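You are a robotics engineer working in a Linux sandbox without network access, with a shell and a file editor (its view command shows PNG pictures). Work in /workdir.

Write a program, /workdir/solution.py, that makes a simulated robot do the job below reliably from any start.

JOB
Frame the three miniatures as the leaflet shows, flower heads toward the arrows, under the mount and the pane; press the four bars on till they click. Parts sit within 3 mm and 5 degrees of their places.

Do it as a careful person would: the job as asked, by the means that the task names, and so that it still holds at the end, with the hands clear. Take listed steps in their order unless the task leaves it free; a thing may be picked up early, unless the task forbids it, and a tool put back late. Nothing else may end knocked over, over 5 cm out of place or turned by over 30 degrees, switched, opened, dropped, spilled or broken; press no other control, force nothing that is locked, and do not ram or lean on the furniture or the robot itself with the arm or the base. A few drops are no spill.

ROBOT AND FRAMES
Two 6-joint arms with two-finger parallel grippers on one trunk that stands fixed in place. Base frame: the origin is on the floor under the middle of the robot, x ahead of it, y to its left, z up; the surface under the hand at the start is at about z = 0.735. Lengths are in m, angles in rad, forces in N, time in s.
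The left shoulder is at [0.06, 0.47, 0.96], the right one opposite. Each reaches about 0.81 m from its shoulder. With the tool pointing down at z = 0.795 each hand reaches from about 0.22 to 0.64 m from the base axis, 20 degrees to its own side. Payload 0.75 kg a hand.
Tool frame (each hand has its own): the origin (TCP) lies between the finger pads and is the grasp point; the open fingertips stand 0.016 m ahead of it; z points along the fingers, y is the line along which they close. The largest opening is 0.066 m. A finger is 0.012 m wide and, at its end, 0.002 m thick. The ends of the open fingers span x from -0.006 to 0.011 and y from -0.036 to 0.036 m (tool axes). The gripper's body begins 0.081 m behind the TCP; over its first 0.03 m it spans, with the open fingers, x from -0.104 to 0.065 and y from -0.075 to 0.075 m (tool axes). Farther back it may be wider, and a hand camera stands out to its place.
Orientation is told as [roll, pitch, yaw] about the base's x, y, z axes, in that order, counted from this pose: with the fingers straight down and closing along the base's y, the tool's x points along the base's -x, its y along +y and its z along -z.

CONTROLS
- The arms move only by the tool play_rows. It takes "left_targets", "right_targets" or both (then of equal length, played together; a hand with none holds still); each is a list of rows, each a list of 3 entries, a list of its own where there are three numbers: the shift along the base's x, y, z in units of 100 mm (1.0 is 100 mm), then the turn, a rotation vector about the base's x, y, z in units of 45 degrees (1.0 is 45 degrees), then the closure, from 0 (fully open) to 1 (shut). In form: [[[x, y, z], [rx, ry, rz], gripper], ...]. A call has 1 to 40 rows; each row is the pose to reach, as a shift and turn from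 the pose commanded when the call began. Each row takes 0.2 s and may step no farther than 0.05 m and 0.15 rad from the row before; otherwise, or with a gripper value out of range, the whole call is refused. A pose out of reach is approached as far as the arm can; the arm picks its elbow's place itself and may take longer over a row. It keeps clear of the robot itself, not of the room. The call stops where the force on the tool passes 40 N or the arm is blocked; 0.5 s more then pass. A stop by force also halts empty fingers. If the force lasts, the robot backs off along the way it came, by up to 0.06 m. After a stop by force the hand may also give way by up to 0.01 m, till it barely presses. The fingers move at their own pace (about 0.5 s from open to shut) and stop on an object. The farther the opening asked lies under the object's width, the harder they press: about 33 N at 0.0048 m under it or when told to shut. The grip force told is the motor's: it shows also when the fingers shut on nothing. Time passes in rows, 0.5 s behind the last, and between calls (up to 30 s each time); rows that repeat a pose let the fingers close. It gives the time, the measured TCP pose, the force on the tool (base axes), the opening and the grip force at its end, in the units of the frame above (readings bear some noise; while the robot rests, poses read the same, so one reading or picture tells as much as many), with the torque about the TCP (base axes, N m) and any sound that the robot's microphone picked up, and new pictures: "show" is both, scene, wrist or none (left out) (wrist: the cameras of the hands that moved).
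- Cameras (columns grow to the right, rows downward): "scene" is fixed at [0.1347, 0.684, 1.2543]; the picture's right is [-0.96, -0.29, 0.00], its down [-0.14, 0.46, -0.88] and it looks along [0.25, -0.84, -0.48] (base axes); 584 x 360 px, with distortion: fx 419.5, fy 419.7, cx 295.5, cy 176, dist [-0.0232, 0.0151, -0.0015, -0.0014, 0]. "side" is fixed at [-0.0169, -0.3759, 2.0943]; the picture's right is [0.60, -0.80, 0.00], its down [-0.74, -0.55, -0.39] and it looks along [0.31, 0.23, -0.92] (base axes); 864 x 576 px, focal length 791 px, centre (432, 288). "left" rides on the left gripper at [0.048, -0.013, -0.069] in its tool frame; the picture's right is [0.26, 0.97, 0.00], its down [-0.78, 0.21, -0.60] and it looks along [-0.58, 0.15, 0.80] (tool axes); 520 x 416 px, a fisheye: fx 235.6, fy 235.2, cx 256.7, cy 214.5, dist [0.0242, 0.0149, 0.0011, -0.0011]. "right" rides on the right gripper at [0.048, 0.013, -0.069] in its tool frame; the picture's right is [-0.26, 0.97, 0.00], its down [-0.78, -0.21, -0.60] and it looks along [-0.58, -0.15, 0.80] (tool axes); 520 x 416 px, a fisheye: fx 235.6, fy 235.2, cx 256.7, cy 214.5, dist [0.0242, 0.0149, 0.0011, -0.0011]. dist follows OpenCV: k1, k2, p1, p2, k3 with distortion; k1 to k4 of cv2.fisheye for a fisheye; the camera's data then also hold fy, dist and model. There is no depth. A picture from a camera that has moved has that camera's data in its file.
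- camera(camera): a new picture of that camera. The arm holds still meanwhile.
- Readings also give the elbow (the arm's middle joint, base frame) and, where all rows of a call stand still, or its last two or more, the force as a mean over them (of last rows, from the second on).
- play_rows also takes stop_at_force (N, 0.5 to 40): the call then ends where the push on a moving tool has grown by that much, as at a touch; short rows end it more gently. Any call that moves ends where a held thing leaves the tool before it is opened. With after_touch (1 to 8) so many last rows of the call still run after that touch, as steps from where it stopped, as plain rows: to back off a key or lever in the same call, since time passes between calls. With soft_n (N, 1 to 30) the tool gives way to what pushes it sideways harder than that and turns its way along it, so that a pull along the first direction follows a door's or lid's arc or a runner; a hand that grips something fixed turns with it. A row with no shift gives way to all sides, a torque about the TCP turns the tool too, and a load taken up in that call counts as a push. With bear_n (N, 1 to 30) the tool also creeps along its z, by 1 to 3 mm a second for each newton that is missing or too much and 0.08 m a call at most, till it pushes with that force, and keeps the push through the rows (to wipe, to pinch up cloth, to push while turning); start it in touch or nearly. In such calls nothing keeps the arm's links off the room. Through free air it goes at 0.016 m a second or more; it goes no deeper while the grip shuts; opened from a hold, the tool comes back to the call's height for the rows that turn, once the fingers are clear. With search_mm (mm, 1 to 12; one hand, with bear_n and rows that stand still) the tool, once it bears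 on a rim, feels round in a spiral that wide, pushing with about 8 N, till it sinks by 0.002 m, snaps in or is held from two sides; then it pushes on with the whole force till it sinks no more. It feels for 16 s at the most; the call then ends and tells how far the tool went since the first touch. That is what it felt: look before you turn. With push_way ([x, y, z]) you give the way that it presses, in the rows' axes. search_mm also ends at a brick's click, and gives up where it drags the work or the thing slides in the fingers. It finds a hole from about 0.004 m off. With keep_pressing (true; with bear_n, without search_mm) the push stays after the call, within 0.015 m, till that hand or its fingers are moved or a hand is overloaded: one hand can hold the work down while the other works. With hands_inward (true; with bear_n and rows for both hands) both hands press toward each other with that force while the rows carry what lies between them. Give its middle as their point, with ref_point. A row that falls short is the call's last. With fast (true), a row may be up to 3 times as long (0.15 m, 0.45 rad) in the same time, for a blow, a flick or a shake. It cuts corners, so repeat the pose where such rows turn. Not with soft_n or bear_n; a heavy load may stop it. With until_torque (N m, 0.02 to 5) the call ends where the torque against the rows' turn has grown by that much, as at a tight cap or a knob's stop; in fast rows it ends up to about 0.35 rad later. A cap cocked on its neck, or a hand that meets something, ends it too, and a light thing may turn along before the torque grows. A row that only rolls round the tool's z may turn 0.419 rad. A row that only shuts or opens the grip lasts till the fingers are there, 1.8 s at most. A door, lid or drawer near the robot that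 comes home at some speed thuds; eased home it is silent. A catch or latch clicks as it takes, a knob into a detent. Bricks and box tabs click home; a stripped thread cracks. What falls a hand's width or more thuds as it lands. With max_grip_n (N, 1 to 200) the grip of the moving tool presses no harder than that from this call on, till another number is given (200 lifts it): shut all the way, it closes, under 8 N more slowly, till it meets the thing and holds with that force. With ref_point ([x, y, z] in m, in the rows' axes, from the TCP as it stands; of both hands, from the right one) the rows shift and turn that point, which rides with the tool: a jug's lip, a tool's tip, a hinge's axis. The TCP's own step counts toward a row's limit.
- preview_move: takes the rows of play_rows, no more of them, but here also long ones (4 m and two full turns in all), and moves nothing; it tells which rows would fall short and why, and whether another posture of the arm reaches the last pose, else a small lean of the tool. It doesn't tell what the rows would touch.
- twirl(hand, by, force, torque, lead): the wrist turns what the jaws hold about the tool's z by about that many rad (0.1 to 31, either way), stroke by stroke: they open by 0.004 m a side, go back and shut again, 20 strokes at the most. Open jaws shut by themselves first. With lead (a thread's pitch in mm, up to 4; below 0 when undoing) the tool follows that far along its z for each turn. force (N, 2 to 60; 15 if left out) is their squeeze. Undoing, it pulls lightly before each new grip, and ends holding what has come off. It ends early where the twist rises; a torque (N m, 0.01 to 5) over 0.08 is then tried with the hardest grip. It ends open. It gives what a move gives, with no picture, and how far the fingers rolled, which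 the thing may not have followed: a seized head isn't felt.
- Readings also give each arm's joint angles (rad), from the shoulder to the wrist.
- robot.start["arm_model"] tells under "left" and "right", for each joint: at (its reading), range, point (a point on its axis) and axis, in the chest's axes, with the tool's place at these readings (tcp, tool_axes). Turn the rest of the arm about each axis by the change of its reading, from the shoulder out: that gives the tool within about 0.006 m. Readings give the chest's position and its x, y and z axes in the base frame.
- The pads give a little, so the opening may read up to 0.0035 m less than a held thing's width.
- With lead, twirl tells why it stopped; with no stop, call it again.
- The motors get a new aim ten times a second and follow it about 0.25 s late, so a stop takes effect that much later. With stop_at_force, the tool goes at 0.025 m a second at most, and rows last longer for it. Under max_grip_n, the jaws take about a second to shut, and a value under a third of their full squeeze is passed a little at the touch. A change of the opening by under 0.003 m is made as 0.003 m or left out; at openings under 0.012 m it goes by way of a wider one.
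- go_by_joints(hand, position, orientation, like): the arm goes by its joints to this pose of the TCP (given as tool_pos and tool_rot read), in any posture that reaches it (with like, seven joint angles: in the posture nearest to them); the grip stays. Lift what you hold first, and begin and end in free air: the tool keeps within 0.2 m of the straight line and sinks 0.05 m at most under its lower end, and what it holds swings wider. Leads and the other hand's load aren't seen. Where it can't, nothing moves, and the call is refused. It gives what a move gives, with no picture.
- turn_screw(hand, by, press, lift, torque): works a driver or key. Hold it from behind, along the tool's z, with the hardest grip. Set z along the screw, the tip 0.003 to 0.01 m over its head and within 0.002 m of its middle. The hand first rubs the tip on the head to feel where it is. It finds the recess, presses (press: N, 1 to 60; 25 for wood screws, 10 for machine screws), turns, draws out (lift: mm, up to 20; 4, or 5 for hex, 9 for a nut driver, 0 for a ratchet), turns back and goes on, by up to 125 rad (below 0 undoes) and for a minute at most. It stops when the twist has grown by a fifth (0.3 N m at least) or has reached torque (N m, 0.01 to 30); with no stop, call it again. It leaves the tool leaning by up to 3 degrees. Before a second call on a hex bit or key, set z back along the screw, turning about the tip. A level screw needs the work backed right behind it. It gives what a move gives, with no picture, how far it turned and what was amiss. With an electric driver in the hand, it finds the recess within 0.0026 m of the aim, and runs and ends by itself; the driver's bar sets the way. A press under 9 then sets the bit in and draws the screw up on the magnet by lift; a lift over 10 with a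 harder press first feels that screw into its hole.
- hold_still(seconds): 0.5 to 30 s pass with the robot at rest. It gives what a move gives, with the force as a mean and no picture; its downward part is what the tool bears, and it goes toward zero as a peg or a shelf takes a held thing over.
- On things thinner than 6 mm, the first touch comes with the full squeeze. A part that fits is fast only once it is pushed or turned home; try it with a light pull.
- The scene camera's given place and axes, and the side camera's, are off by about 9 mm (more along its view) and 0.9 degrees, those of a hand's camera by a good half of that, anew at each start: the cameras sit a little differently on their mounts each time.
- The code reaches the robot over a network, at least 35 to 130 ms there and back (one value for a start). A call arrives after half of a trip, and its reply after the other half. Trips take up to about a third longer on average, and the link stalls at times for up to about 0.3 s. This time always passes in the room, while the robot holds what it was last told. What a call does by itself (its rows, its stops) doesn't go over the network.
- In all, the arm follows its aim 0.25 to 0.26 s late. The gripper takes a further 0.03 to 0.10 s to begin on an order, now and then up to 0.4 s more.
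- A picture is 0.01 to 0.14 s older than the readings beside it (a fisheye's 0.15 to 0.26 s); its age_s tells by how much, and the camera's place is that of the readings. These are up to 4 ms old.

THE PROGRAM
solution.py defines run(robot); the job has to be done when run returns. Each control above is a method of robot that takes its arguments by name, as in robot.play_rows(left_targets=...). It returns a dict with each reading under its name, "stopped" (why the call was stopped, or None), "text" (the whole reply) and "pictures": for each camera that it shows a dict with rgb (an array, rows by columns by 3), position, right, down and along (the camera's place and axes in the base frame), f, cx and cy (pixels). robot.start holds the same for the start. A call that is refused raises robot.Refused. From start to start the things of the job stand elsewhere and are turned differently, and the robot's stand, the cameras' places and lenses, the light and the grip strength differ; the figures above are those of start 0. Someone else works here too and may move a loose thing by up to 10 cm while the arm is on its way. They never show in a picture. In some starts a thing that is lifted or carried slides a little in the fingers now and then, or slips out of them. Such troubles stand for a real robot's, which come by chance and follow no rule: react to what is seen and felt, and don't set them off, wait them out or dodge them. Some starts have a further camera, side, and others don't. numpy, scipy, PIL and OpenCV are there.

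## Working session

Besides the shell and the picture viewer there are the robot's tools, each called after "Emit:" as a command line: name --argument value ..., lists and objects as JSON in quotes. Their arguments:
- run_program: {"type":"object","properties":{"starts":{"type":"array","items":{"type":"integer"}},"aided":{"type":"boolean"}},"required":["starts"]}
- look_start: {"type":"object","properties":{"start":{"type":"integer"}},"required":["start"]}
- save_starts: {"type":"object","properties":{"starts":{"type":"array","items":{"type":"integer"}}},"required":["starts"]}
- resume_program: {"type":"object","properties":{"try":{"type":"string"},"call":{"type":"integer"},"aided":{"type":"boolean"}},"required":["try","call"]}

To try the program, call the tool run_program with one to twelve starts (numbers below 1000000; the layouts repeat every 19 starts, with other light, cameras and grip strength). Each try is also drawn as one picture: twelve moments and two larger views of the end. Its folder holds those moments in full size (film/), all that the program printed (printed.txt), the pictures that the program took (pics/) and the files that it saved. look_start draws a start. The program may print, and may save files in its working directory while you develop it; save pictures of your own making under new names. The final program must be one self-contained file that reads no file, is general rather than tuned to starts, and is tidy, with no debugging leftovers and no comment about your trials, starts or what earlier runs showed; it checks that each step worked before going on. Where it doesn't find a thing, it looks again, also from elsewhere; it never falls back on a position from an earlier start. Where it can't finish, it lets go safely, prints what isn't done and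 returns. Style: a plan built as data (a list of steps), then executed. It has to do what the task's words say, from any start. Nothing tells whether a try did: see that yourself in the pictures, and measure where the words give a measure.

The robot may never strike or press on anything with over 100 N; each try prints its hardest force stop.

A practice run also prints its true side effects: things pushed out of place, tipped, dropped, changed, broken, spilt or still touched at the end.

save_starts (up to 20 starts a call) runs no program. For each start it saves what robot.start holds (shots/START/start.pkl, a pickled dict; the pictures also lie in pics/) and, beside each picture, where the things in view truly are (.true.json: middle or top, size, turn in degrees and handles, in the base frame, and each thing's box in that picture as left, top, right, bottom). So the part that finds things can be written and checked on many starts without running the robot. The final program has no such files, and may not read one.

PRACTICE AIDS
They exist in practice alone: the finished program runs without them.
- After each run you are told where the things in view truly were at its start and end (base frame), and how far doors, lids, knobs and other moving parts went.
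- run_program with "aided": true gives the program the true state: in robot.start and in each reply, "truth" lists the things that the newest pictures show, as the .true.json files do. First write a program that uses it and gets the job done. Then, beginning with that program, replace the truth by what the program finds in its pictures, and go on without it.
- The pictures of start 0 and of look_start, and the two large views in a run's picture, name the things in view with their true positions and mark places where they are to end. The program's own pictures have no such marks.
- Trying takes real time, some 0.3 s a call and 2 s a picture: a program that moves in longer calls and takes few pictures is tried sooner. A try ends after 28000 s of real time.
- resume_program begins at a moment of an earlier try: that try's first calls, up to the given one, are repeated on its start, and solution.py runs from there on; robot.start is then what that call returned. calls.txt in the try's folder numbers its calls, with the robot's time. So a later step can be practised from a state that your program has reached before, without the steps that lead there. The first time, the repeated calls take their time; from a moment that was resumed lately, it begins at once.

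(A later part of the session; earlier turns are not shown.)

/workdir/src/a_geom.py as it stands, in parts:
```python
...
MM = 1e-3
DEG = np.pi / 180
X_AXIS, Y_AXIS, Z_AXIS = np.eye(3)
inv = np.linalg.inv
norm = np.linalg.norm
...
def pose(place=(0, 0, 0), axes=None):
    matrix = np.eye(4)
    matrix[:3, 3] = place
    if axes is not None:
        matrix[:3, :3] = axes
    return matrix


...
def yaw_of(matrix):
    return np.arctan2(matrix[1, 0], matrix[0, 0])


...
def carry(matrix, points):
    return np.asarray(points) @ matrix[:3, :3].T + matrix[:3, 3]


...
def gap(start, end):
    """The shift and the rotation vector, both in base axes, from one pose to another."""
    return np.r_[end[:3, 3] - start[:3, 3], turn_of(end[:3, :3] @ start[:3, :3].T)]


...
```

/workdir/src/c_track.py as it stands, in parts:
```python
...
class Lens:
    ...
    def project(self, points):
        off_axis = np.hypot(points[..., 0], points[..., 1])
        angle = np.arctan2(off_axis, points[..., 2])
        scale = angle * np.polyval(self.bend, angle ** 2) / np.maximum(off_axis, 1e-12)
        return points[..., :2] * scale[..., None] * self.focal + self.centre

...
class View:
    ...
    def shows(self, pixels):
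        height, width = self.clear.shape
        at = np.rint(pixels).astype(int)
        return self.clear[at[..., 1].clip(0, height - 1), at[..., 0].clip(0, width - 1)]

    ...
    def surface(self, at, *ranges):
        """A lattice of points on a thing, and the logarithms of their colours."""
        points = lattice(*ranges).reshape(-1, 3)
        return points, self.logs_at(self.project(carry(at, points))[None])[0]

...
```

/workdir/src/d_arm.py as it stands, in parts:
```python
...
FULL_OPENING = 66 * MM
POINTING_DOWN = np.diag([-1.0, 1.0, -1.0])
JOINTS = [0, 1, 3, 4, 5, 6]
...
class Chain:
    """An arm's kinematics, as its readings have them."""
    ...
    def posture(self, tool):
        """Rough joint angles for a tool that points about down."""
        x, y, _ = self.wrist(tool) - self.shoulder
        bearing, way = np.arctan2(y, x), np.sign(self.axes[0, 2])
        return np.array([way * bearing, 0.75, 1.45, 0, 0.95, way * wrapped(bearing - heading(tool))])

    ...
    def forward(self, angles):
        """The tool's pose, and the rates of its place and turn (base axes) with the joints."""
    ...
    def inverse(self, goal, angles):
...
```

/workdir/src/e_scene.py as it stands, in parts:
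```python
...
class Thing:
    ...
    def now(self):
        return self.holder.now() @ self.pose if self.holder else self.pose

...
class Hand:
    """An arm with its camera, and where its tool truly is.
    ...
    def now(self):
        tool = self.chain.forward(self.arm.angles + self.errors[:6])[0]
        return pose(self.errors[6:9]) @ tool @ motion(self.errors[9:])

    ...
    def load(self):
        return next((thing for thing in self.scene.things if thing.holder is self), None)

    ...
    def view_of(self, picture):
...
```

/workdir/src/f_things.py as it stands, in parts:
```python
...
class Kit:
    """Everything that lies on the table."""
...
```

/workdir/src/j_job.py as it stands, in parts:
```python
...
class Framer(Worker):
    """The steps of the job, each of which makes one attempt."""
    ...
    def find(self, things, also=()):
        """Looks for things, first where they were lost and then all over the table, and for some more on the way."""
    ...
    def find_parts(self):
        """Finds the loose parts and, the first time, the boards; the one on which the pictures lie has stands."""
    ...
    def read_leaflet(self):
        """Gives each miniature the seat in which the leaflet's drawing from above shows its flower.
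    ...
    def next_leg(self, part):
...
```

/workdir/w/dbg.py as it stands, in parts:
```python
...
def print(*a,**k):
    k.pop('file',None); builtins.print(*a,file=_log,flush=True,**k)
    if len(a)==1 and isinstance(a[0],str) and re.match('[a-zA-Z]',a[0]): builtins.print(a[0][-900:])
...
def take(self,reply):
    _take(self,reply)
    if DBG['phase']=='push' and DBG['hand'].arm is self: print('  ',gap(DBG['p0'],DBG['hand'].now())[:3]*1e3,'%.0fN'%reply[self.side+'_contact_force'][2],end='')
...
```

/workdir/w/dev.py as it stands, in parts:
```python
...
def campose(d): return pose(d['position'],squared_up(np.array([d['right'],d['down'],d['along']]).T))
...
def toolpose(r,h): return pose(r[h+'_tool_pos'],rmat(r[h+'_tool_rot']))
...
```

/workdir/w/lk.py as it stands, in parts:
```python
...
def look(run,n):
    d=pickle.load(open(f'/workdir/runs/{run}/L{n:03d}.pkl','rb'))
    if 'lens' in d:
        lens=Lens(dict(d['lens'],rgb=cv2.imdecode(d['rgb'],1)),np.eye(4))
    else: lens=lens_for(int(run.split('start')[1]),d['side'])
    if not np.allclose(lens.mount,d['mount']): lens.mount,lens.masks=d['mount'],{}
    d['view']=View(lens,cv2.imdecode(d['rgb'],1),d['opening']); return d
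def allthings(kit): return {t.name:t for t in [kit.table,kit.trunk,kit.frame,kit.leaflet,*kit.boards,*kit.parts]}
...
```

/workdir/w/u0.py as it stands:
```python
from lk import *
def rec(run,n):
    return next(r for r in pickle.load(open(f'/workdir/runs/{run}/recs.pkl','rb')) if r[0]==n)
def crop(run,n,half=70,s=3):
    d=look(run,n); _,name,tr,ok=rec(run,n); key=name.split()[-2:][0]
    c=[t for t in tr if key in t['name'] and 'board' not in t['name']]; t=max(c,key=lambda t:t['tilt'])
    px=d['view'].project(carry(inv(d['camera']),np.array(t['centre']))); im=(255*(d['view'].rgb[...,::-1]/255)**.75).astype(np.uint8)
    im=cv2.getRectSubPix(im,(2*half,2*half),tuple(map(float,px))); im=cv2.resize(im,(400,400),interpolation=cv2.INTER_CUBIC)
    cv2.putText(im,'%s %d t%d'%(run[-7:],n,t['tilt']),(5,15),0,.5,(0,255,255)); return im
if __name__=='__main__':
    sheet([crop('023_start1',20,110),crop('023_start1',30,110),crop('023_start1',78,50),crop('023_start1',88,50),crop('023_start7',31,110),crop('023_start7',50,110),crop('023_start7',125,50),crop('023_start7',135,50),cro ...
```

```bash
cd /workdir; cat w/dbg.py; echo ------; cat w/res124.py; echo ------; cat w/p1.py; echo -----; cat w/mk.sh; echo ----; cat w/ed.py; echo ----; cat w/mont.py; ls runs/033_start215 runs/033_start215/pics | head -30; ls runs/033_start215/pics | wc -l
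```

```text
import pickle,time,re,traceback
np.set_printoptions(suppress=True,precision=1,linewidth=220)
import builtins
_log=open('log.txt','w')
def print(*a,**k):
    k.pop('file',None); builtins.print(*a,file=_log,flush=True,**k)
    if len(a)==1 and isinstance(a[0],str) and re.match('[a-zA-Z]',a[0]): builtins.print(a[0][-900:])
def draw(v,items,s=2,gamma=.7):
    im=cv2.resize((255*(v.rgb[...,::-1].clip(0,255)/255)**gamma).astype(np.uint8),None,fx=s,fy=s,interpolation=cv2.INTER_CUBIC)
    for sh,at,hid in items:
        idx,px,n,c,w=v.edges(sh,at,hid)
        if not len(idx): continue
        o,st=v.steps(px,n,c,2,1.0); ok=((np.abs(o)<.7)&(st>0)).any(1)
        for p,k in zip(px,ok): cv2.circle(im,tuple(np.rint(((p+.5)*s-.5)*16).astype(int)),14,(0,255,0) if k else (0,0,255),-1,cv2.LINE_AA,4)
    return im
DBG=dict(n=0,fits=[],leg=None,part=None,phase='',t=0,calls=0,truth={},nudges=0)
nm=lambda t:''.join(w[:(1 if w in('first','second','one','other') else 5)] for w in t.name.split()[:2] if w!='miniature')
_match=Scene.match
def match(self,hand,view,thing,extra=0,start=None):
    fit,acc=_match(self,hand,view,thing,extra,start); rec=[thing,fit,self.hiders(hand,thing),False,six_of(inv(self.sight(hand,thing)[0])@fit.pose),np.ndim(extra)>0]
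    DBG['fits'].append(rec)
    def accept(): rec[3]=True; acc()
    return fit,accept
Scene.match=match
_look=Worker.look
def look(self,hand,*a):
    DBG['fits']=[]; view,fits=_look(self,hand,*a); DBG['n']+=1; n=DBG['n']
    recs=[r for r in DBG['fits'] if (fits[r[0]] is r[1] if r[0] in fits else not r[5])]
    s=' '.join('%s%s%s:%d/%.2f%s%s'%(nm(t),'' if ok else '=' if t in fits else '!','W'*wide,f.found,f.share,'x%.2f'%f.crosswise if f.crosswise<.8 and(t in a or t.holder is hand) else '','' if max(norm(e[:3])*1e3,norm(e[3:])/DEG)<1 else '(%.1fmm,%.1fd)'%(norm(e[:3])*1e3,norm(e[3:])/DEG)) for t,f,h,ok,e,wide in recs if t in a or t is DBG['part'] or t is self.kit.frame and f.found>6 or f.found>20 and (not ok or max(norm(e[:3])*1e3,norm(e[3:])/DEG)>2))
    print(' L%d t=%.0f c%d n%d %s'%(n,DBG['t'],DBG['calls'],DBG['nudges'],s),end=''); DBG['nudges']=0
    p,leg=DBG['part'],DBG['leg']
    if DBG['phase'] in('pick','lay','release'):
        if p.holder is hand: e=six_of(inv(leg.grip)@inv(p.pose)); print('\n     held',e[:3]*1e3,e[3:]/DEG,end='')
        elif DBG['phase']=='pick': e=gap(p.now()@leg.grip,hand.now()); print('\n     tool',e[:3]*1e3,e[3:]/DEG,end='')
        if DBG['phase']!='pick': e=six_of(inv(leg.target())@p.now()); print('  part',e[:3]*1e3,e[3:]/DEG,'F',np.array(hand.arm.reply[hand.side+'_contact_force']),end='')
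        print(' w %.1f'%(hand.arm.opening*1e3),end='')
    print()
    cv2.imwrite('L%03d.jpg'%n,draw(view,[(t.sought,f.pose,h) for t,f,h,ok,e,wide in recs]))
    pickle.dump(dict(lens=DBG['W'].hands[0].robot.start['pictures'][hand.side]|dict(rgb=None),seated={p.name:p.pose for p in self.kit.parts if p.fast},side=hand.side,camera=hand.camera(),tool=hand.now(),opening=hand.arm.opening,mount=hand.lens.mount,call=DBG['calls'],things={t.name:(t.now(),t.holder and getattr(t.holder,'name','hand')) for t in self.scene.things},rgb=cv2.imencode('.png',view.rgb.astype(np.uint8))[1]),open('L%03d.pkl'%n,'wb'))
    return view,fits
Worker.look=look
def wrap(name):
    f=getattr(Worker,name)
    def g(self,part,leg):
        DBG.update(part=part,leg=leg,phase=name)
        if name!='release': print('==',name,part.name,leg.hand.side,'grip',leg.grip[:3,3]*1e3,'lean %.0f roll %.0f'%(np.arcsin(leg.grip[2,0])/DEG,np.arcsin(leg.grip[2,1])/DEG),'on',leg.support.name,'from',part.now()[:3,3]*1e3,'to',leg.target()[:3,3]*1e3)
        try: return f(self,leg.hand,part,leg.grip) if name=='pick' else f(self,part,leg)
        finally: DBG['phase']=''
    setattr(Worker,name,g)
for _n in('pick','lay','release'): wrap(_n)
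_pick=Worker.pick
Worker.pick=lambda self,hand,part,grip:_pick(self,part,Leg(hand,grip,self.kit.table,inv(self.kit.table.now())@part.now()))
_touch=Worker.touch
def touch(self,hand,axes,thing,point):
    print('== touch',thing.name,point*1e3,hand.side,'lean %.0f'%(np.arccos(-axes[2,2])/DEG)); DBG['phase']='touch'; z=_touch(self,hand,axes,thing,point)
    print('   tips',carry(inv(thing.now())@hand.now(),FINGERTIPS)*1e3,'z %.2f'%(z*1e3),'F',hand.arm.reply[hand.side+'_contact_force']); DBG.update(phase='push',p0=hand.now(),hand=hand); return z
Worker.touch=touch
_lower=Worker.lower
def lower(self,*a): ok=_lower(self,*a); print('   ->lower',ok); return ok
Worker.lower=lower
_rub=Worker.rub
def rub(self,*a): print('   RUB',end=''); _rub(self,*a)
Worker.rub=rub
_lift=Worker.lift_off
def lift_off(self,hand): DBG['phase']=''; print(); _lift(self,hand)
Worker.lift_off=lift_off
_nudge=Worker.nudge
def nudge(self,hand,goal,*a,**k):
    DBG['nudges']+=1; _nudge(self,hand,goal,*a,**k)
    if DBG['phase']=='pick' and isinstance(DBG['part'],Sheet):
        R=DBG['part'].now()[:3,:3].T; print('   ~ %.1f %.1f %.1f'%tuple(R@(carry(hand.now(),FINGERTIPS)-carry(goal,FINGERTIPS))*1e3),end='')
Worker.nudge=nudge
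_disc=Scene.discover
def discover(self,hand,view,thing,*a,**k):
    ok=_disc(self,hand,view,thing,*a,**k)
    if ok: print('   found',thing.name,thing.now()[:3,3]*1e3,'%.0f'%(yaw_of(thing.now())/DEG),'tilt %.0f'%(np.arccos(thing.now()[2,2])/DEG))
    return ok
Scene.discover=discover
_hues=Leaflet.hues
def hues(self,view,at): h=_hues(self,view,at); print('   hues',(h*100).round(0).tolist()); return h
Leaflet.hues=hues
class Spy:
    def __init__(s,r): s.r=r; s.start=r.start; s.Refused=r.Refused
    def __getattr__(s,n):
        def f(**k):
            rep=getattr(s.r,n)(**k); DBG['calls']+=1; DBG['t']=rep.get('t',DBG['t'])
            for l in rep['text'].split('\n'):
                if re.search('heard|stopped|short by',l): print('   >> c%d'%DBG['calls'],l[:200])
            for t in rep.get('truth',()) if n=='camera' else ():
                key=t['name']; c=np.array(t['centre']); old=DBG['truth'].setdefault(key,[])
                if all(norm(c-o)>.006 for o in old):
                    held=DBG['part'] is not None and isinstance(DBG['part'].holder,Hand) and DBG['part'].name.split()[-2:][0] in key and DBG['part'] in DBG['W'].scene.things
                    if len(old)>=1+('bar' in key and 'board' not in key) and not held: print('   TRUTH',key,c*1e3,t['yaw'],t['tilt'])
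                    if not held: old.append(c)
            return rep
        return f
_take=Arm.take
def take(self,reply):
    _take(self,reply)
    if DBG['phase']=='push' and DBG['hand'].arm is self: print('  ',gap(DBG['p0'],DBG['hand'].now())[:3]*1e3,'%.0fN'%reply[self.side+'_contact_force'][2],end='')
Arm.take=take
_init=Worker.__init__
def init(self,robot): _init(self,robot); DBG['W']=self
Worker.__init__=init
_run=run
def run(robot):
    t0=time.time()
    try: _run(Spy(robot))
    except Exception: print(traceback.format_exc())
    print('robot time %.0f real %.0f cpu %.0f looks %d'%(DBG['t'],time.time()-t0,time.process_time(),DBG['n']))
_follow=Arm.follow
MOVES=[]
def follow(self,path,free=True):
    b,tr=self.angles,self.learnt.copy(); ok=_follow(self,path,free)
    MOVES.append(dict(side=self.side,call=DBG['calls'],n=len(path),free=free,before=b,prev=([b]+list(path))[-2],goal=path[-1],got=self.angles,cmd=self.chain.inverse(self.aim,self.angles),trail=tr,lead=self.trail(self.angles,np.zeros(6))[0],reach=norm(self.chain.wrist(self.read)-self.chain.shoulder),err=gap(self.chain.forward(path[-1])[0],self.read),ok=ok))
    if len(MOVES)%5==0 or DBG['phase']=='pick': pickle.dump(MOVES,open('moves.pkl','wb'))
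    return ok
Arm.follow=follow
_rake=Worker.rake
def rake(self,part):
    print('== rake',part.name,part.now()[:3,3]*1e3); _st=Worker.steer
    def steer(s,hand,goal,free=True):
        _st(s,hand,goal,free); print('  ',carry(hand.now(),FINGERTIPS)*1e3,np.array(hand.arm.reply[hand.side+'_contact_force']))
    Worker.steer=steer
    try: _rake(self,part)
    finally: Worker.steer=_st
Worker.rake=rake
------
MODEL={'left': {'at': [0.35552, -0.01274, 0.0, 1.71531, -0.0007, 1.45264, 0.35343], 'range': [[-3.05433, 3.05433], [-1.81514, 1.22173], [0.0, 0.0], [0.03491, 3.10669], [-3.05433, 3.05433], [-1.8326, 2.19911], [-3.05433, 3.05433]], 'point': [[0.06, 0.47, -0.048], [0.06, 0.47, 0.0], [0.06, 0.47, 0.0], [0.1122, 0.4506, 0.3007], [0.2981, 0.3816, 0.2745], [0.391, 0.3471, 0.2613], [0.3897, 0.3476, 0.1566]], 'axis': [[0.0, 0.0, -1.0], [0.3481, 0.9374, 0.0], [0.0, 0.0, 0.0], [0.3481, 0.9374, 0.0], [-0.9293, 0.3451, 0.1314], [0.3482, 0.9374, 0.0007], [0.0125, -0.0053, 0.9999]], 'slides': [False, False, False, False, False, False, False], 'tcp': [0.3886, 0.3481, 0.0616], 'tool_axes': [[-0.9999, 0.0015, 0.0117], [0.0016, 1.0, 0.0053], [-0.0117, 0.0053, -0.9999]]}, 'right': {'at': [0.94928, 0.50475, 0.0, 0.98227, -0.0007, 1.66906, 0.94841], 'range': [[-3.05433, 3.05433], [-1.81514, 1.22173], [0.0, 0.0], [0.03491, 3.10669], [-3.05433, 3.05433], [-1.8326, 2.19911], [-3.05433, 3.05433]], 'point': [[0.06, -0.47, -0.0481], [0.06, -0.47, 0.0], [0.06, -0.47, 0.0], [0.1748, -0.3097, 0.2338], [0.2909, -0.1477, 0.2506], [0.3489, -0.0667, 0.2589], [0.3481, -0.0679, 0.1542]], 'axis': [[0.0, 0.0, 1.0], [-0.813, 0.5823, 0.0], [0.0, 0.0, 0.0], [-0.813, 0.5823, 0.0], [0.5803, 0.8101, 0.0838], [-0.8129, 0.5824, -0.0006], [-0.0079, -0.012, -0.9999]], 'slides': [False, False, False, False, False, False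, False], 'tcp': [0.3474, -0.0691, 0.0592], 'tool_axes': [[-1.0, 0.0002, 0.0071], [0.0001, 0.9999, -0.012], [-0.0071, -0.012, -0.9999]]}}
CHEST=[-0.0, -0.0002, 0.9601]

_run2=run
class Shim:
    def __init__(s,r):
        s.r=r; s.Refused=r.Refused
        z=[[[0,0,0],[0,0,0],0]]*4; r.play_rows(left_targets=z,right_targets=z)
        s.start=dict(r.hold_still(seconds=1)); s.start['arm_model']=MODEL; s.start['chest position']=CHEST
        s.start['pictures']={h:r.camera(camera=h)['pictures'][h] for h in('left','right')}
    def __getattr__(s,n): return getattr(s.r,n)
_fp=Framer.find_parts
def find_parts(self):
    k=self.kit; p,q=k.miniatures[:2]
    if not p.fast:
        self.scene.put(p,p.seats[0],spread(1,1),k.frame); self.build_in(p); q.lost_at=flat(.3,.15,.8); q.losses=1; q.patience=0; k.short_bars[0].patience=0
    _fp(self)
Framer.find_parts=find_parts
_mp=make_plan
def make_plan(f):
    plan=_mp(f); return plan[:[s.name for s in plan].index('lay the yellow miniature in')]
def run(robot): _run2(Shim(robot))
------
exec(open('/workdir/w/d0.py').read())
def build(S):
    st=pickle.load(open(f'/workdir/shots/{S}/start.pkl','rb')); sc=Scene(); H=[Hand(Fake(st),sc,s) for s in('left','right')]; K=Kit(); tiny=spread(.01,.01)
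    for t in(K.table,K.trunk): sc.put(t,t.rest,tiny)
    L,Sh=list(K.long_bars),list(K.short_bars)
    for t in truth_of(S):
        n=t['name']; c=np.array(t['centre']); y=t['yaw']*DEG; z=t['foot_top_z'][0]; at=flat(c[0],c[1],z,y)
        if 'triple' in n: th=K.frame
        elif 'for pictures' in n: th=K.boards[0]; th.shape=board_shape(stands=True)
        elif 'board' in n: th=K.boards[1]
        elif 'leaflet' in n:
            if K.leaflet in sc.things: continue
            th=K.leaflet; at=flat(c[0]-.06,c[1],0,y)@th.rest
        elif 'miniature' in n: k=['pink','purple','yellow'].index(n.split()[0]); th=K.miniatures[k]; th.seats=(flat(.06*(k-1),0,.0138),)
        elif 'mount' in n: th=K.mount
        elif 'pane' in n: th=K.pane
        elif 'long' in n: th=L.pop(0); at=flat(c[0],c[1],max(c[2]-.0063,TABLE+.006*(t['tilt']>0)),y)
        elif 'short' in n: th=Sh.pop(0); at=flat(c[0],c[1],max(c[2]-.0063,TABLE+.006*(t['tilt']>0)),y+np.pi/2)
        else: continue
        sc.put(th,at,tiny)
    sc.spanned=np.vstack([carry(t.now(),t.shape.hull) for t in sc.besides(K.table,K.trunk)])
    sc.put(K.room_wall,K.leaflet.now()@inv(K.leaflet.rest)@K.room_wall.rest,tiny)
    return sc,H,K
if __name__=='__main__':
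  for S in [int(a) for a in sys.argv[1:]] or range(19):
    sc,H,K=build(S); t0=time.time(); s='%d:'%S; tiny=spread(.01,.01)
    if S==16: K.frame.pose=pose((-.08,0,0))@K.frame.pose
    for p in K.miniatures+[K.mount,K.pane]+K.bars:
        s+=' '+''.join(w[:2] for w in p.name.split()[:2])+'['
        for k in range(4):
            taken=[q.pose[:3,3] for q in K.bars if q.seated]
            goals=[(K.frame,x) for x in p.seats if all(norm(x[:3,3]-t)>.01 for t in taken)]
            c,leg=route(sc,p,goals)
            if c>2*LEG_COST: c,leg=route(sc,p,goals,resting_places(sc,K,p))
            if leg is None: s+='NONE'; break
            s+='%s%.0f/%.0f'%(leg.hand.side[0],c-10,np.arcsin(leg.grip[2,0])/DEG)+('' if abs(leg.grip[2,1])<.01 else 'roll%.0f'%(np.arcsin(leg.grip[2,1])/DEG))
            sc.put(p,leg.place,tiny,leg.support)
            if leg.support is K.frame: p.seated=True; break
            s+='(%d,%d,%d) '%(*(p.now()[:2,3]*1e3),yaw_of(p.now())/DEG)
        if p in K.bars or p is K.pane:
            pts=carry(K.frame.now(),np.array([(30,-40,25),(-30,40,25),(0,0,24)])*MM) if p is K.pane else [carry(p.now(),p.shape.size*Z_AXIS)]
            try: h,ax=toucher(sc,pts); s+=' '+h.side[0].upper()+'%.0f'%(np.arccos(-ax[2,2])/DEG)
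            except Trouble: s+=' NOTOUCH'
        s+=']'
    print(s,'%.0fs'%(time.time()-t0),flush=True)
-----
#!/bin/bash
# mk.sh test.py : solution.py = sources + test
cd /workdir; python3 - "$@" <<'P'
import sys,glob,re
s='\n\n\n'.join(open(f).read().strip() for f in sorted(glob.glob('src/[a-y]_*.py'))+sys.argv[1:])+'\n'
open('solution.py','w').write(re.sub(r'\n{4,}','\n\n\n',s))
P
python3 -c "import ast;ast.parse(open('/workdir/solution.py').read())"
----
import sys
def ed(f,*pairs):
    p='/workdir/src/'+f+'.py' if '/' not in f else f; s=open(p).read()
    for a,b in zip(pairs[::2],pairs[1::2]):
        if s.count(a)!=1: print('!!',f,s.count(a),'matches:',a[:70]); continue
        s=s.replace(a,b)
    open(p,'w').write(s)
----
import sys
from PIL import Image, ImageDraw
def mont(files,out,cols=3,scale=1.0,crop=None):
    ims=[Image.open(f).convert('RGB') for f in files]
    if crop: ims=[i.crop(crop) for i in ims]
    ims=[i.resize((int(i.width*scale),int(i.height*scale)),Image.LANCZOS) for i in ims]
    w=max(i.width for i in ims);h=max(i.height for i in ims)
    m=Image.new('RGB',(w*min(cols,len(ims)),h*((len(ims)+cols-1)//cols)))
    for k,i in enumerate(ims):
        ImageDraw.Draw(i).text((2,2),files[k].split('/')[-1],fill=(0,255,0)); m.paste(i,((k%cols)*w,(k//cols)*h))
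    m.save(out)
if __name__=='__main__':
    a=sys.argv[1:]; crop=None
    if a[3].startswith('crop='): crop=tuple(map(int,a[3][5:].split(','))); a.pop(3)
    mont(a[3:],a[0],int(a[1]),float(a[2]),crop)
runs/033_start215:
calls.txt
film
film.png
pics
printed.txt
solution.py

runs/033_start215/pics:
000_left.json
000_left.png
000_right.json
000_right.png
000_scene.json
000_scene.png
000_side.json
000_side.png
004_right.json
004_right.png
006_right.json
006_right.png
009_right.json
009_right.png
011_right.json
011_right.png
014_right.json
014_right.png
016_right.json
016_right.png
018_right.json
418
```

```bash
cd /workdir; head -12 runs/033_start218/calls.txt | cut -c1-400; cat runs/033_start218/pics/004_right.json | head -c 900; ls runs/033_start218/pics/*.png | xargs -n1 basename | tr '\n' ' '; cat w/d0.py; cat w/st.py | head -40
```

```text
1 3.7 s play_rows
2 5.1 s play_rows
3 5.2 s camera
4 8.6 s play_rows
5 8.7 s camera
6 11.8 s play_rows
7 11.8 s camera
8 12.9 s hold_still
9 12.9 s camera
10 15.3 s play_rows
11 15.3 s camera
12 34.5 s play_rows
{"position": [0.2536, -0.0181, 1.0404], "right": [0.2542, 0.9672, -0.0039], "down": [0.7779, -0.202, 0.595], "along": [0.5747, -0.1543, -0.8037], "f": 235.6, "cx": 256.7, "cy": 214.5, "fy": 235.2, "dist": [0.0242, 0.0149, 0.0011, -0.0011], "model": "fisheye", "age_s": 0.215}000_left.png 000_right.png 000_scene.png 000_side.png 004_right.png 006_right.png 009_right.png 011_right.png 013_right.png 016_right.png 019_right.png 021_right.png 024_right.png 027_right.png 030_right.png 034_left.png 037_left.png 040_left.png 042_left.png 045_left.png 047_left.png 049_left.png 051_left.png 054_left.png 064_left.png 065_left.png 068_left.png 070_left.png 072_left.png 078_left.png 080_left.png 082_left.png 084_left.png 088_left.png 090_left.png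 091_left.png 093_left.png 095_left.png 097_left.png 100_left.png 109_left.png 112_left.png 114_left.png 116_left.png 118_left.png 120_left.png 122_left.png 125_left.png 128_left.png 130_left.png 132_left.png 135_left.png 137_left.png 138_left.png 140_left.png 142_left.png 145_left.png 147_left.png 149_left.png 151_left.png 154_left.png 156_left.png 159_left.png 161_left.png 163_left.png 165_left.png 172_left.png 173_left.png 175_left.png 178_left.png 180_left.png 182_left.png 184_left.png 188_left.png 190_left.png 193_left.png 195_left.png 197_left.png 199_left.png 202_left.png 204_left.png exec(open('/workdir/w/dev.py').read())
import re
STARTS=(20,21,22,24,26,30,34,35,38)
def truth_of(S):
    t=open('/workdir/w/truth.txt').read().split('--- ')[1+S%19]; o=[]
    for l in t.split('\n')[1:]:
        m=re.match(r'(.*?)\s+(\[.*?\]) (\[.*?\]) (\S+) (\S+)',l)
        if m and eval(m[2])[2]<1: o.append(dict(name=m[1],centre=eval(m[2]),yaw=float(m[4]),tilt=float(m[5]),foot_top_z=eval(l[l.rindex('['):])))
    return o
class Fake:
    def __init__(s,st): s.start=st
def load(S): return pickle.load(open(f'/workdir/runs/011_start{S}/log.pkl','rb'))
import glob,re,sys
for f in sorted(sum((glob.glob('runs/%s*/log.txt'%a) for a in sys.argv[1:]),[])):
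    cur=None; S=[]
    for l in open(f):
        if l.startswith('=='):
            m=re.match(r'== lay (.*?) (left|right).* on (\w+)',l); cur=None
            if m: cur=[{'minia':'m','mount':'M','pane':'P','long ':'L','short':'S'}[m[1].split(' ',1)[-1][:5]]+('' if m[3]=='frame' else '~')]; S.append(cur)
            if l.startswith('== touch'): S.append(['t'])
        elif cur is not None and '->lower' in l: cur.append('+' if 'True' in l else '-')
        elif re.match('(lay|press|feel|turn|find|read|bring).*:',l): S.append(['!'+l.split()[-1]+'!' if 'jaws' not in l else '!s'])
    print(f[5:-8],' '.join(''.join(x) for x in S).replace('t t','tt').replace('t t','tt'))
```

```bash
cd /workdir; export OMP_NUM_THREADS=1 OPENBLAS_NUM_THREADS=1; P=runs/033_start218/pics; python3 w/mont.py w/a.png 3 0.9 $P/034_left.png $P/037_left.png $P/040_left.png $P/042_left.png $P/045_left.png $P/047_left.png $P/049_left.png $P/051_left.png $P/135_left.png; cat w/dev.py; sed -n '12,60p' runs/033_start218/calls.txt | tr '\n' ';'
```

```text
import sys,pickle,glob,time,json; sys.path.insert(0,'/workdir/w')
for f in sorted(glob.glob('/workdir/src/[a-y]_*.py')): exec(compile(open(f).read(),f,'exec'))
np.set_printoptions(suppress=True,precision=2,linewidth=200)
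from kin import rmat,Kin,J6
def campose(d): return pose(d['position'],squared_up(np.array([d['right'],d['down'],d['along']]).T))
def draw(v,items,s=2,gamma=.7):
    im=cv2.resize((255*(v.rgb[...,::-1].clip(0,255)/255)**gamma).astype(np.uint8),None,fx=s,fy=s,interpolation=cv2.INTER_CUBIC)
    m=cv2.resize(v.clear.astype(np.uint8),None,fx=s,fy=s,interpolation=cv2.INTER_NEAREST)
    cv2.drawContours(im,cv2.findContours(m,cv2.RETR_LIST,cv2.CHAIN_APPROX_NONE)[0],-1,(255,120,0),1)
    for it in items:
        sh,at=it[:2]; hid=it[2] if len(it)>2 else ()
        idx,px,n,c,w=v.edges(sh,at,hid)
        if not len(idx): continue
        o,st=v.steps(px,n,c,2,1.0); ok=((np.abs(o)<.7)&(st>0)).any(1)
        for p,k in zip(px,ok): cv2.circle(im,tuple(np.rint(((p+.5)*s-.5)*16).astype(int)),16 if s>1.5 else 8,(0,255,0) if k else (0,0,255),-1,cv2.LINE_AA,4)
    return im
def sheet(ims,out,cols=3):
    ims=list(ims)
    while len(ims)%cols and len(ims)>cols: ims.append(ims[0]*0)
    cv2.imwrite(out,np.vstack([np.hstack(ims[k:k+cols]) for k in range(0,len(ims),cols)]))
def toolpose(r,h): return pose(r[h+'_tool_pos'],rmat(r[h+'_tool_rot']))
def lenses(st):
    o={}
    for h in('left','right'):
        o[h]=Lens(st['pictures'][h],toolpose(st,h)); assert o[h].calibrate(st['pictures'][h]['rgb'],st[h+'_grip_width'])
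    return o
12 34.5 s play_rows;13 34.6 s camera;14 50.0 s play_rows;15 50.1 s camera;16 51.2 s hold_still;17 51.2 s camera;18 62.9 s play_rows;19 62.9 s camera;20 73.9 s play_rows;21 74.0 s camera;22 86.2 s play_rows;23 86.2 s camera;24 99.5 s play_rows;25 104.4 s play_rows;26 104.5 s camera;27 116.0 s play_rows;28 116.1 s camera;29 125.2 s play_rows;30 125.2 s camera;31 131.4 s play_rows;32 131.4 s camera;33 136.5 s play_rows;34 136.6 s camera;35 137.6 s hold_still;36 137.7 s camera;37 139.4 s play_rows;38 139.7 s camera;39 140.8 s hold_still;40 140.8 s camera;41 142.3 s play_rows;42 143.3 s play_rows;43 143.3 s camera;44 144.6 s play_rows;45 145.5 s play_rows;46 146.5 s play_rows;47 147.4 s play_rows;48 148.4 s play_rows;49 149.4 s play_rows;50 150.3 s play_rows;51 151.3 s play_rows;52 151.4 s camera;53 151.7 s camera;54 152.9 s play_rows;55 153.0 s camera;56 154.4 s play_rows;57 154.5 s camera;58 157.9 s play_rows;59 158.0 s camera;60 160.3 s play_rows;
```

View /workdir/w/a.png

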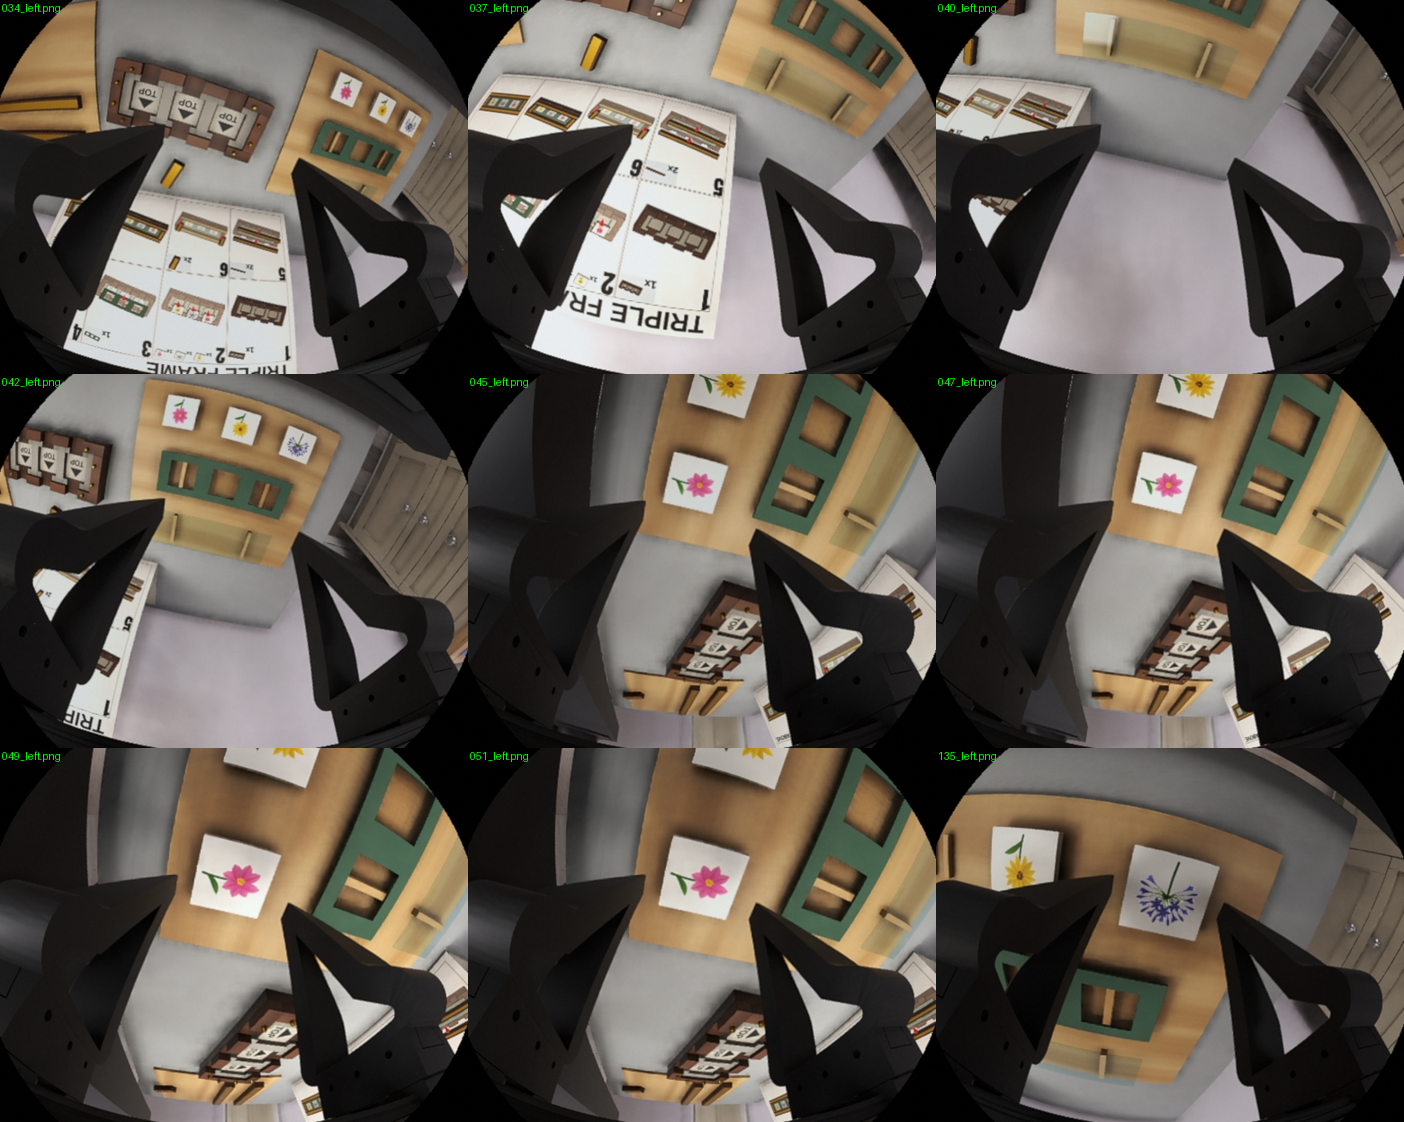

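Emit:
save_starts --starts '[215,218]'

```text
shots/215: start.pkl, pics/000_scene.true.json, pics/000_right.true.json, pics/000_left.true.json, pics/000_side.true.json
shots/218: start.pkl, pics/000_scene.true.json, pics/000_right.true.json, pics/000_left.true.json, pics/000_side.true.json
```

```bash
cd /workdir; cat > w/rp.py <<'E'
exec(open('/workdir/w/dev.py').read())
from PIL import Image
class End(Exception): pass
class Replay:
    """Plays back the pictures of a run; moves land where the next picture of that hand was taken."""
    class Refused(Exception): pass
    def __init__(s,run,S):
        s.start=pickle.load(open(f'/workdir/shots/{S}/start.pkl','rb'))
        s.files=[f for f in sorted(glob.glob(f'/workdir/runs/{run}_start{S}/pics/*.png')) if '/000_' not in f]
        s.k=0; s.rep={k:v for k,v in s.start.items() if k!='pictures'}; s.rep.update(stopped=None,text='')
        s.nom={h:inv(toolpose(s.start,h))@campose(s.start['pictures'][h]) for h in('left','right')}
        s.ch={h:Chain(s.start,h) for h in s.nom}
        for h in s.nom:
            s.start['pictures'][h]['rgb']=np.array(Image.open(f'/workdir/runs/{run}_start{S}/pics/000_{h}.png').convert('RGB'))
    def set(s,h,tool):
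        q=s.ch[h].inverse(tool,s.ch[h].posture(tool)); a=np.zeros(7); a[JOINTS]=q
        s.rep=dict(s.rep); s.rep[h+'_tool_pos']=list(tool[:3,3]); s.rep[h+'_tool_rot']=list(Rotation.from_matrix(tool[:3,:3]@POINTING_DOWN).as_euler('xyz')); s.rep[h+'_joint angles']=list(a)
    def pic(s,f):
        d=json.load(open(f[:-3]+'json')); d['rgb']=np.array(Image.open(f).convert('RGB')); return d
def attach(W,R,verbose=True):
    def go(hand,path,free=True):
        R.set(hand.side,hand.chain.forward(path[-1])[0]); R.rep[hand.side+'_grip_width']=FULL_OPENING*(1-hand.arm.closure)-1e-4; hand.arm.take(R.rep); hand.arm.aim=hand.arm.read
    W.go=go
    def picture(hand):
        if R.k>=len(R.files): raise End
        f=R.files[R.k]; R.k+=1; d=R.pic(f)
        while R.k<len(R.files) and int(R.files[R.k].split('/')[-1][:3])==int(f.split('/')[-1][:3])+2 and norm(np.array(R.pic(R.files[R.k])['position'])-d['position'])<.003 and hand.side in R.files[R.k]:
            f=R.files[R.k]; R.k+=1; d=R.pic(f)
        tool=campose(d)@inv(R.nom[hand.side]); off=gap(hand.arm.read,tool)
        if verbose: print('pic',f.split('/')[-1],hand.side,'off %.0fmm %.0fdeg'%(norm(off[:3])*1e3,norm(off[3:])/DEG))
        assert hand.side in f.split('/')[-1]
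        R.set(hand.side,tool); hand.arm.take(R.rep); R.last=f
        return hand.view_of(d)
    Hand.picture=picture
def show(W):
    for t in W.scene.things: print('   ',t.name,t.now()[:3,3]*1e3,'yaw %.0f tilt %.1f'%(yaw_of(t.now())/DEG,np.arccos(t.now()[2,2])/DEG))
E
cat > w/rp218.py <<'E'
exec(open('/workdir/w/rp.py').read())
R=Replay('033',218); W=Framer(R); attach(W,R); K=W.kit
W.find([K.frame]); W.find([K.leaflet]); W.read_leaflet(); W.find_parts(); show(W)
print([h.errors*1e3 for h in W.hands])
for p in K.miniatures:
    try: l=W.next_leg(p); print(p.name,l.hand.side,l.support.name)
    except Trouble as e: print(e)
E
echo ok
```

```text
ok
```

```bash
cd /workdir; export OMP_NUM_THREADS=1 OPENBLAS_NUM_THREADS=1; time python3 w/rp218.py
```

```text
pic 004_right.png right off 2mm 0deg
pic 006_right.png right off 2mm 0deg
pic 011_right.png right off 1mm 0deg
pic 013_right.png right off 1mm 1deg
pic 016_right.png right off 4mm 0deg
pic 021_right.png right off 2mm 0deg
pic 024_right.png right off 2mm 0deg
pic 027_right.png right off 2mm 0deg
pic 030_right.png right off 2mm 0deg
pic 034_left.png left off 4mm 0deg
pic 037_left.png left off 2mm 0deg
pic 040_left.png left off 3mm 0deg
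pic 042_left.png left off 3mm 0deg
    table [  0.   0. 735.] yaw 0 tilt 0.0
    trunk [0. 0. 0.] yaw 0 tilt 0.0
    frame [337.74  55.34 735.36] yaw -98 tilt 0.0
    leaflet [503.71  58.27 736.96] yaw -91 tilt 75.8
    wall [657.83  59.79   1.38] yaw -91 tilt 0.6
    one board [ 330.06 -230.66  734.73] yaw -86 tilt 0.1
    first long bar [ 354.83 -229.36  740.51] yaw -86 tilt 0.6
    first short bar [ 218.27 -226.82  741.15] yaw -145 tilt 2.1
    second long bar [ 414.49 -224.49  740.95] yaw -86 tilt 1.7
    second short bar [454.45  44.06 735.17] yaw -23 tilt 1.6
    other board [332.93 352.27 734.77] yaw -90 tilt 0.0
    pink miniature [247.3  272.61 745.61] yaw -90 tilt 0.2
    mount [332.92 352.08 751.15] yaw -90 tilt 0.4
    yellow miniature [416.2  271.4  730.56] yaw -89 tilt 3.3
    pane [422.84 351.77 749.52] yaw -90 tilt 0.2
    purple miniature [248.04 433.13 745.51] yaw -90 tilt 0.3
[array([  9.12,   4.45,   1.01, -18.02,  19.09, -15.88,  -0.47,   1.11,   1.58,  -0.2 ,   0.  ,  -0.23,   0.55,  -1.  ,  -0.04]), array([ -5.37,   1.86,  -0.17,  11.67,  43.88, -65.16,   0.67,  -0.7 ,   1.26,   0.1 ,  -0.18,  -0.31,  -0.16,   1.25,  -0.39])]
pink miniature left frame
purple miniature left table
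there is no way to bring the yellow miniature to its place
real	1m19.903s
user	1m19.228s
sys	0m0.487s
```

```bash
cd /workdir; export OMP_NUM_THREADS=1 OPENBLAS_NUM_THREADS=1; ls runs | tr '\n' ' ' | cut -c1-3000; echo; for d in runs/*/; do n=$(ls $d 2>/dev/null | grep -c '^L.*pkl'); [ $n -gt 0 ] && echo -n "$(basename $d):$n "; done; echo; cat w/lk.py; cat w/u2.py; ls runs/033_start215/pics/*.png | xargs -n1 basename | sed 's/.png//; s/_left/l/; s/_right/r/' | tr '\n' ' '; df -h /workdir | tail -1
```

```text
002_start5 003_start5 004_start1 004_start15 004_start8 005_start7 006_start7 007_start1 008_start1 009_start1 010_start1 011_start20 011_start21 011_start22 011_start24 011_start26 011_start29 011_start30 011_start34 011_start35 011_start38 012_start1 013_start39 013_start41 013_start45 013_start57 014_start45 015_start60 015_start62 015_start64 015_start67 015_start69 015_start73 016_start76 016_start92 017_start78 017_start80 017_start82 017_start84 017_start87 017_start89 017_start93 017_start94 018_start87 019_start87 020_start76 020_start82 020_start87 021_start87 021_start94 022_start1 022_start7 023_start1 023_start15 023_start7 024_start1 024_start15 024_start7 025_start104 025_start109 025_start110 025_start80 025_start96 025_start99 026_start114 026_start116 026_start117 026_start119 026_start120 026_start122 026_start124 026_start125 026_start126 026_start127 026_start130 026_start131 027_start122 027_start124 027_start200 027_start201 027_start202 027_start203 027_start204 027_start205 027_start206 027_start207 027_start208 027_start209 029_start124 030_start124 031_start124 032_start124 033_start210 033_start211 033_start212 033_start213 033_start214 033_start215 033_start216 033_start217 033_start218 033_start219 033_start220 033_start221 

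012_start1:226 013_start39:209 013_start41:217 013_start45:303 013_start57:216 015_start60:272 015_start62:172 015_start64:173 015_start67:256 015_start69:203 015_start73:238 016_start76:182 016_start92:258 017_start78:206 017_start80:114 017_start82:301 017_start84:220 017_start87:215 017_start89:209 017_start93:206 017_start94:205 018_start87:113 019_start87:134 021_start87:242 021_start94:190 022_start1:17 022_start7:19 023_start1:98 023_start15:47 023_start7:169 024_start1:84 024_start15:79 024_start7:112 025_start104:269 025_start109:206 025_start110:309 025_start80:244 025_start96:224 025_start99:200 026_start114:189 026_start116:199 026_start117:235 026_start119:191 026_start120:293 026_start122:372 026_start124:216 026_start125:297 026_start126:182 026_start127:211 026_start130:198 026_start131:185 029_start124:50 030_start124:53 031_start124:46 032_start124:33 
from dev import *
_L={}
def lens_for(start,side):
    if (start,side) not in _L:
        st=pickle.load(open(f'/workdir/shots/{start}/start.pkl','rb'))
        _L[start,side]=Lens(st['pictures'][side],toolpose(st,side))
    return _L[start,side]
def look(run,n):
    d=pickle.load(open(f'/workdir/runs/{run}/L{n:03d}.pkl','rb'))
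    if 'lens' in d:
        lens=Lens(dict(d['lens'],rgb=cv2.imdecode(d['rgb'],1)),np.eye(4))
    else: lens=lens_for(int(run.split('start')[1]),d['side'])
    if not np.allclose(lens.mount,d['mount']): lens.mount,lens.masks=d['mount'],{}
    d['view']=View(lens,cv2.imdecode(d['rgb'],1),d['opening']); return d
def allthings(kit): return {t.name:t for t in [kit.table,kit.trunk,kit.frame,kit.leaflet,*kit.boards,*kit.parts]}
def hiders(d,T,name): return [(T[n].shape,inv(d['camera'])@p) for n,(p,h) in d['things'].items() if n!=name and not(T[n].shape.glassy or T[n].shape.plain)]
from u0 import *
class Stub:
    holder=None
    def __init__(s,sc,d): s.d=d; s.errors=np.zeros(15); s.slot=sc.enrol(np.eye(15)*1e-10); sc.hands.append(s)
    def now(s): return s.d['tool']
    def camera(s): return s.d['camera']
    def error_rates(s): return np.zeros((6,15))
def rebuild(d):
    F=Framer.__new__(Framer); F.scene,F.kit=Scene(),Kit(); T=allthings(F.kit); h=Stub(F.scene,d); F.hands=[h]
    for n,(p,_) in d['things'].items():
        if n in T: F.scene.put(T[n],p,spread(.3,.2))
    for n,p in d['seated'].items():
        T[n].pose,T[n].holder,T[n].seated,T[n].fast=p,F.kit.frame,True,True
        if T[n].inlaid: F.kit.frame.shape=F.kit.frame.shape.topped(T[n].inlaid,p)
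    return F,h,T
if __name__=='__main__':
  for run in sys.argv[1:]:
    for n,name,tr,ok in pickle.load(open(f'/workdir/runs/{run}/recs.pkl','rb')):
        d=look(run,n); F,h,T=rebuild(d); p=T[name]; F.scene.forget(p); p.lost_at=np.eye(4); t0=time.time()
        tool=d['tool']; spot=(tool[:3,3]+tool[:3,2]*(TABLE-tool[2,3])/tool[2,2])[:2]
        for t in tr:
            if t['tilt']>45 and t['foot_top_z'][0]>.7 and t is not min([q for q in tr if name.split()[-2:][0] in q['name'] and 'board' not in q['name']] or [None],key=lambda q:q and norm(np.array(q['centre'][:2])-spot)-.05*(q['tilt']>45)*(name[:6]=='first ')):
                k=F.kit; o=Miniature('x',k.miniatures[0].shape) if 'mini' in t['name'] else Bar('x',(k.long_bars if 'long' in t['name'] else k.short_bars)[0].shape)
                k.parts.append(o); F.scene.put(o,flat(*t['centre'][:2],t['centre'][2]-.005,t['yaw']*DEG+('short' in t['name'])*np.pi/2),spread(1,1))
        g=F.search(h,d['view'],p,spot); key=name.split()[-2:][0]; c=[t for t in tr if key in t['name'] and 'board' not in t['name']]
        s='%s %d %s was %s:'%(run[-7:],n,name[:12],ok)
        if g and not c: s+=' FOUND but no truth %s'%type(g).__name__
        elif g:
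            ctr=carry(g.now(),g.shape.hull.mean(0)); t=min(c,key=lambda t:norm(ctr-t['centre']))
            s+=' %s w%.0f off %s yaw %.0f/%.0f tilt %.0f/%d'%(type(g).__name__,g.width*1e3,((ctr-t['centre'])*1e3).round(),yaw_of(g.now())/DEG,t['yaw'],np.arccos(g.now()[2,2])/DEG,t['tilt'])
        else: s+=' - '+str([(t['tilt'],t['foot_top_z'][0]) for t in c])
        print(s,'%.0fs'%(time.time()-t0),flush=True)
000l 000r 000_scene 000_side 004r 006r 009r 011r 014r 016r 018r 021r 023r 026r 029r 032r 034r 037r 039r 042r 046l 049l 052l 054l 056l 059l 061l 065l 066l 068l 070l 073l 075l 077l 079l 081l 083l 086l 088l 098l 100l 102l 104l 106l 108l 110l 120l 122l 124l 127l 128l 130l 132l 134l 136l 141l 143l 145l 147l 149l 151l 153l 155l 159l 161l 164l 166l 169l 172l 173l 175l 177l 182l 184l 187l 189l 191l 193l 197r 199r 201r 204r 206r 208r 211r 214l 216l 219l 221l 223l 227r 229r 231r 234r 236r 238r 240r 243r 246l 248l 251l 253l 255l 257l 261r 263r 265r 267r 269r 272r 275l 277l 279l 281l 284l 286l 288l 290l 293l 295l 298r 300r 302r 304r 306r 309r 311r 313r 315r 317r 319r 323l 325l 327l 329l 331l 333l 337r 339r 341r 343r 345r 347r 350r 352r 354r 357l 359l 361l 363l 366l 368l 370l 373r 375r 377r 379r 381r 384r 386r 389l 391l 393l 395l 398l 400l 402l 404l 406l 408l 411r 414r 416r 418r 420r 422r 424r 427l 430l 432l 434l 436l 438l 441r 443r 445r 447r 450r 452r 454r 456r 459l 461l 463l 465l 467l 470l 473r 475r 477r 479r 481r 483r 486l 489l 491l 493l 495l 497l /dev/vda        252G   13G   69G  16% /
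```

```bash
cd /workdir; export OMP_NUM_THREADS=1 OPENBLAS_NUM_THREADS=1; P=runs/033_start215/pics; python3 w/mont.py w/a.png 3 0.9 $P/173_left.png $P/177_left.png $P/184_left.png $P/189_left.png $P/193_left.png $P/216_left.png
cat > w/m1.py <<'E'
from lk import *
import os
K=Kit(); T=allthings(K); out=[]
for run in sorted(os.listdir('/workdir/runs')):
    if run[:3] not in('025','026','017','015'): continue
    for n in range(1,30):
        try: d=look(run,n)
        except Exception as e: continue
        v=d['view']
        for m in K.miniatures:
            if m.name not in d['things']: continue
            at=inv(d['camera'])@d['things'][m.name][0]
            if at[2,3]<0 or not v.shows(v.project(carry(at,m.shape.hull))).all(): continue
            pts,ink=v.ink(at@pose(m.shape.size*Z_AXIS),18*MM)
            logs=v.surface(at@pose(m.shape.size*Z_AXIS),np.linspace(-.018,.018,21),np.linspace(-.018,.018,21),[0.])[1]
            out.append((run,n,m.name,norm(at[:3,3]),ink,logs,d['things'][m.name][0][2,3]))
pickle.dump(out,open('/workdir/w/m1.pkl','wb')); print(len(out))
E
cd w; time python3 m1.py
```

```text
897
real	1m1.993s
user	0m55.596s
sys	0m4.467s
```

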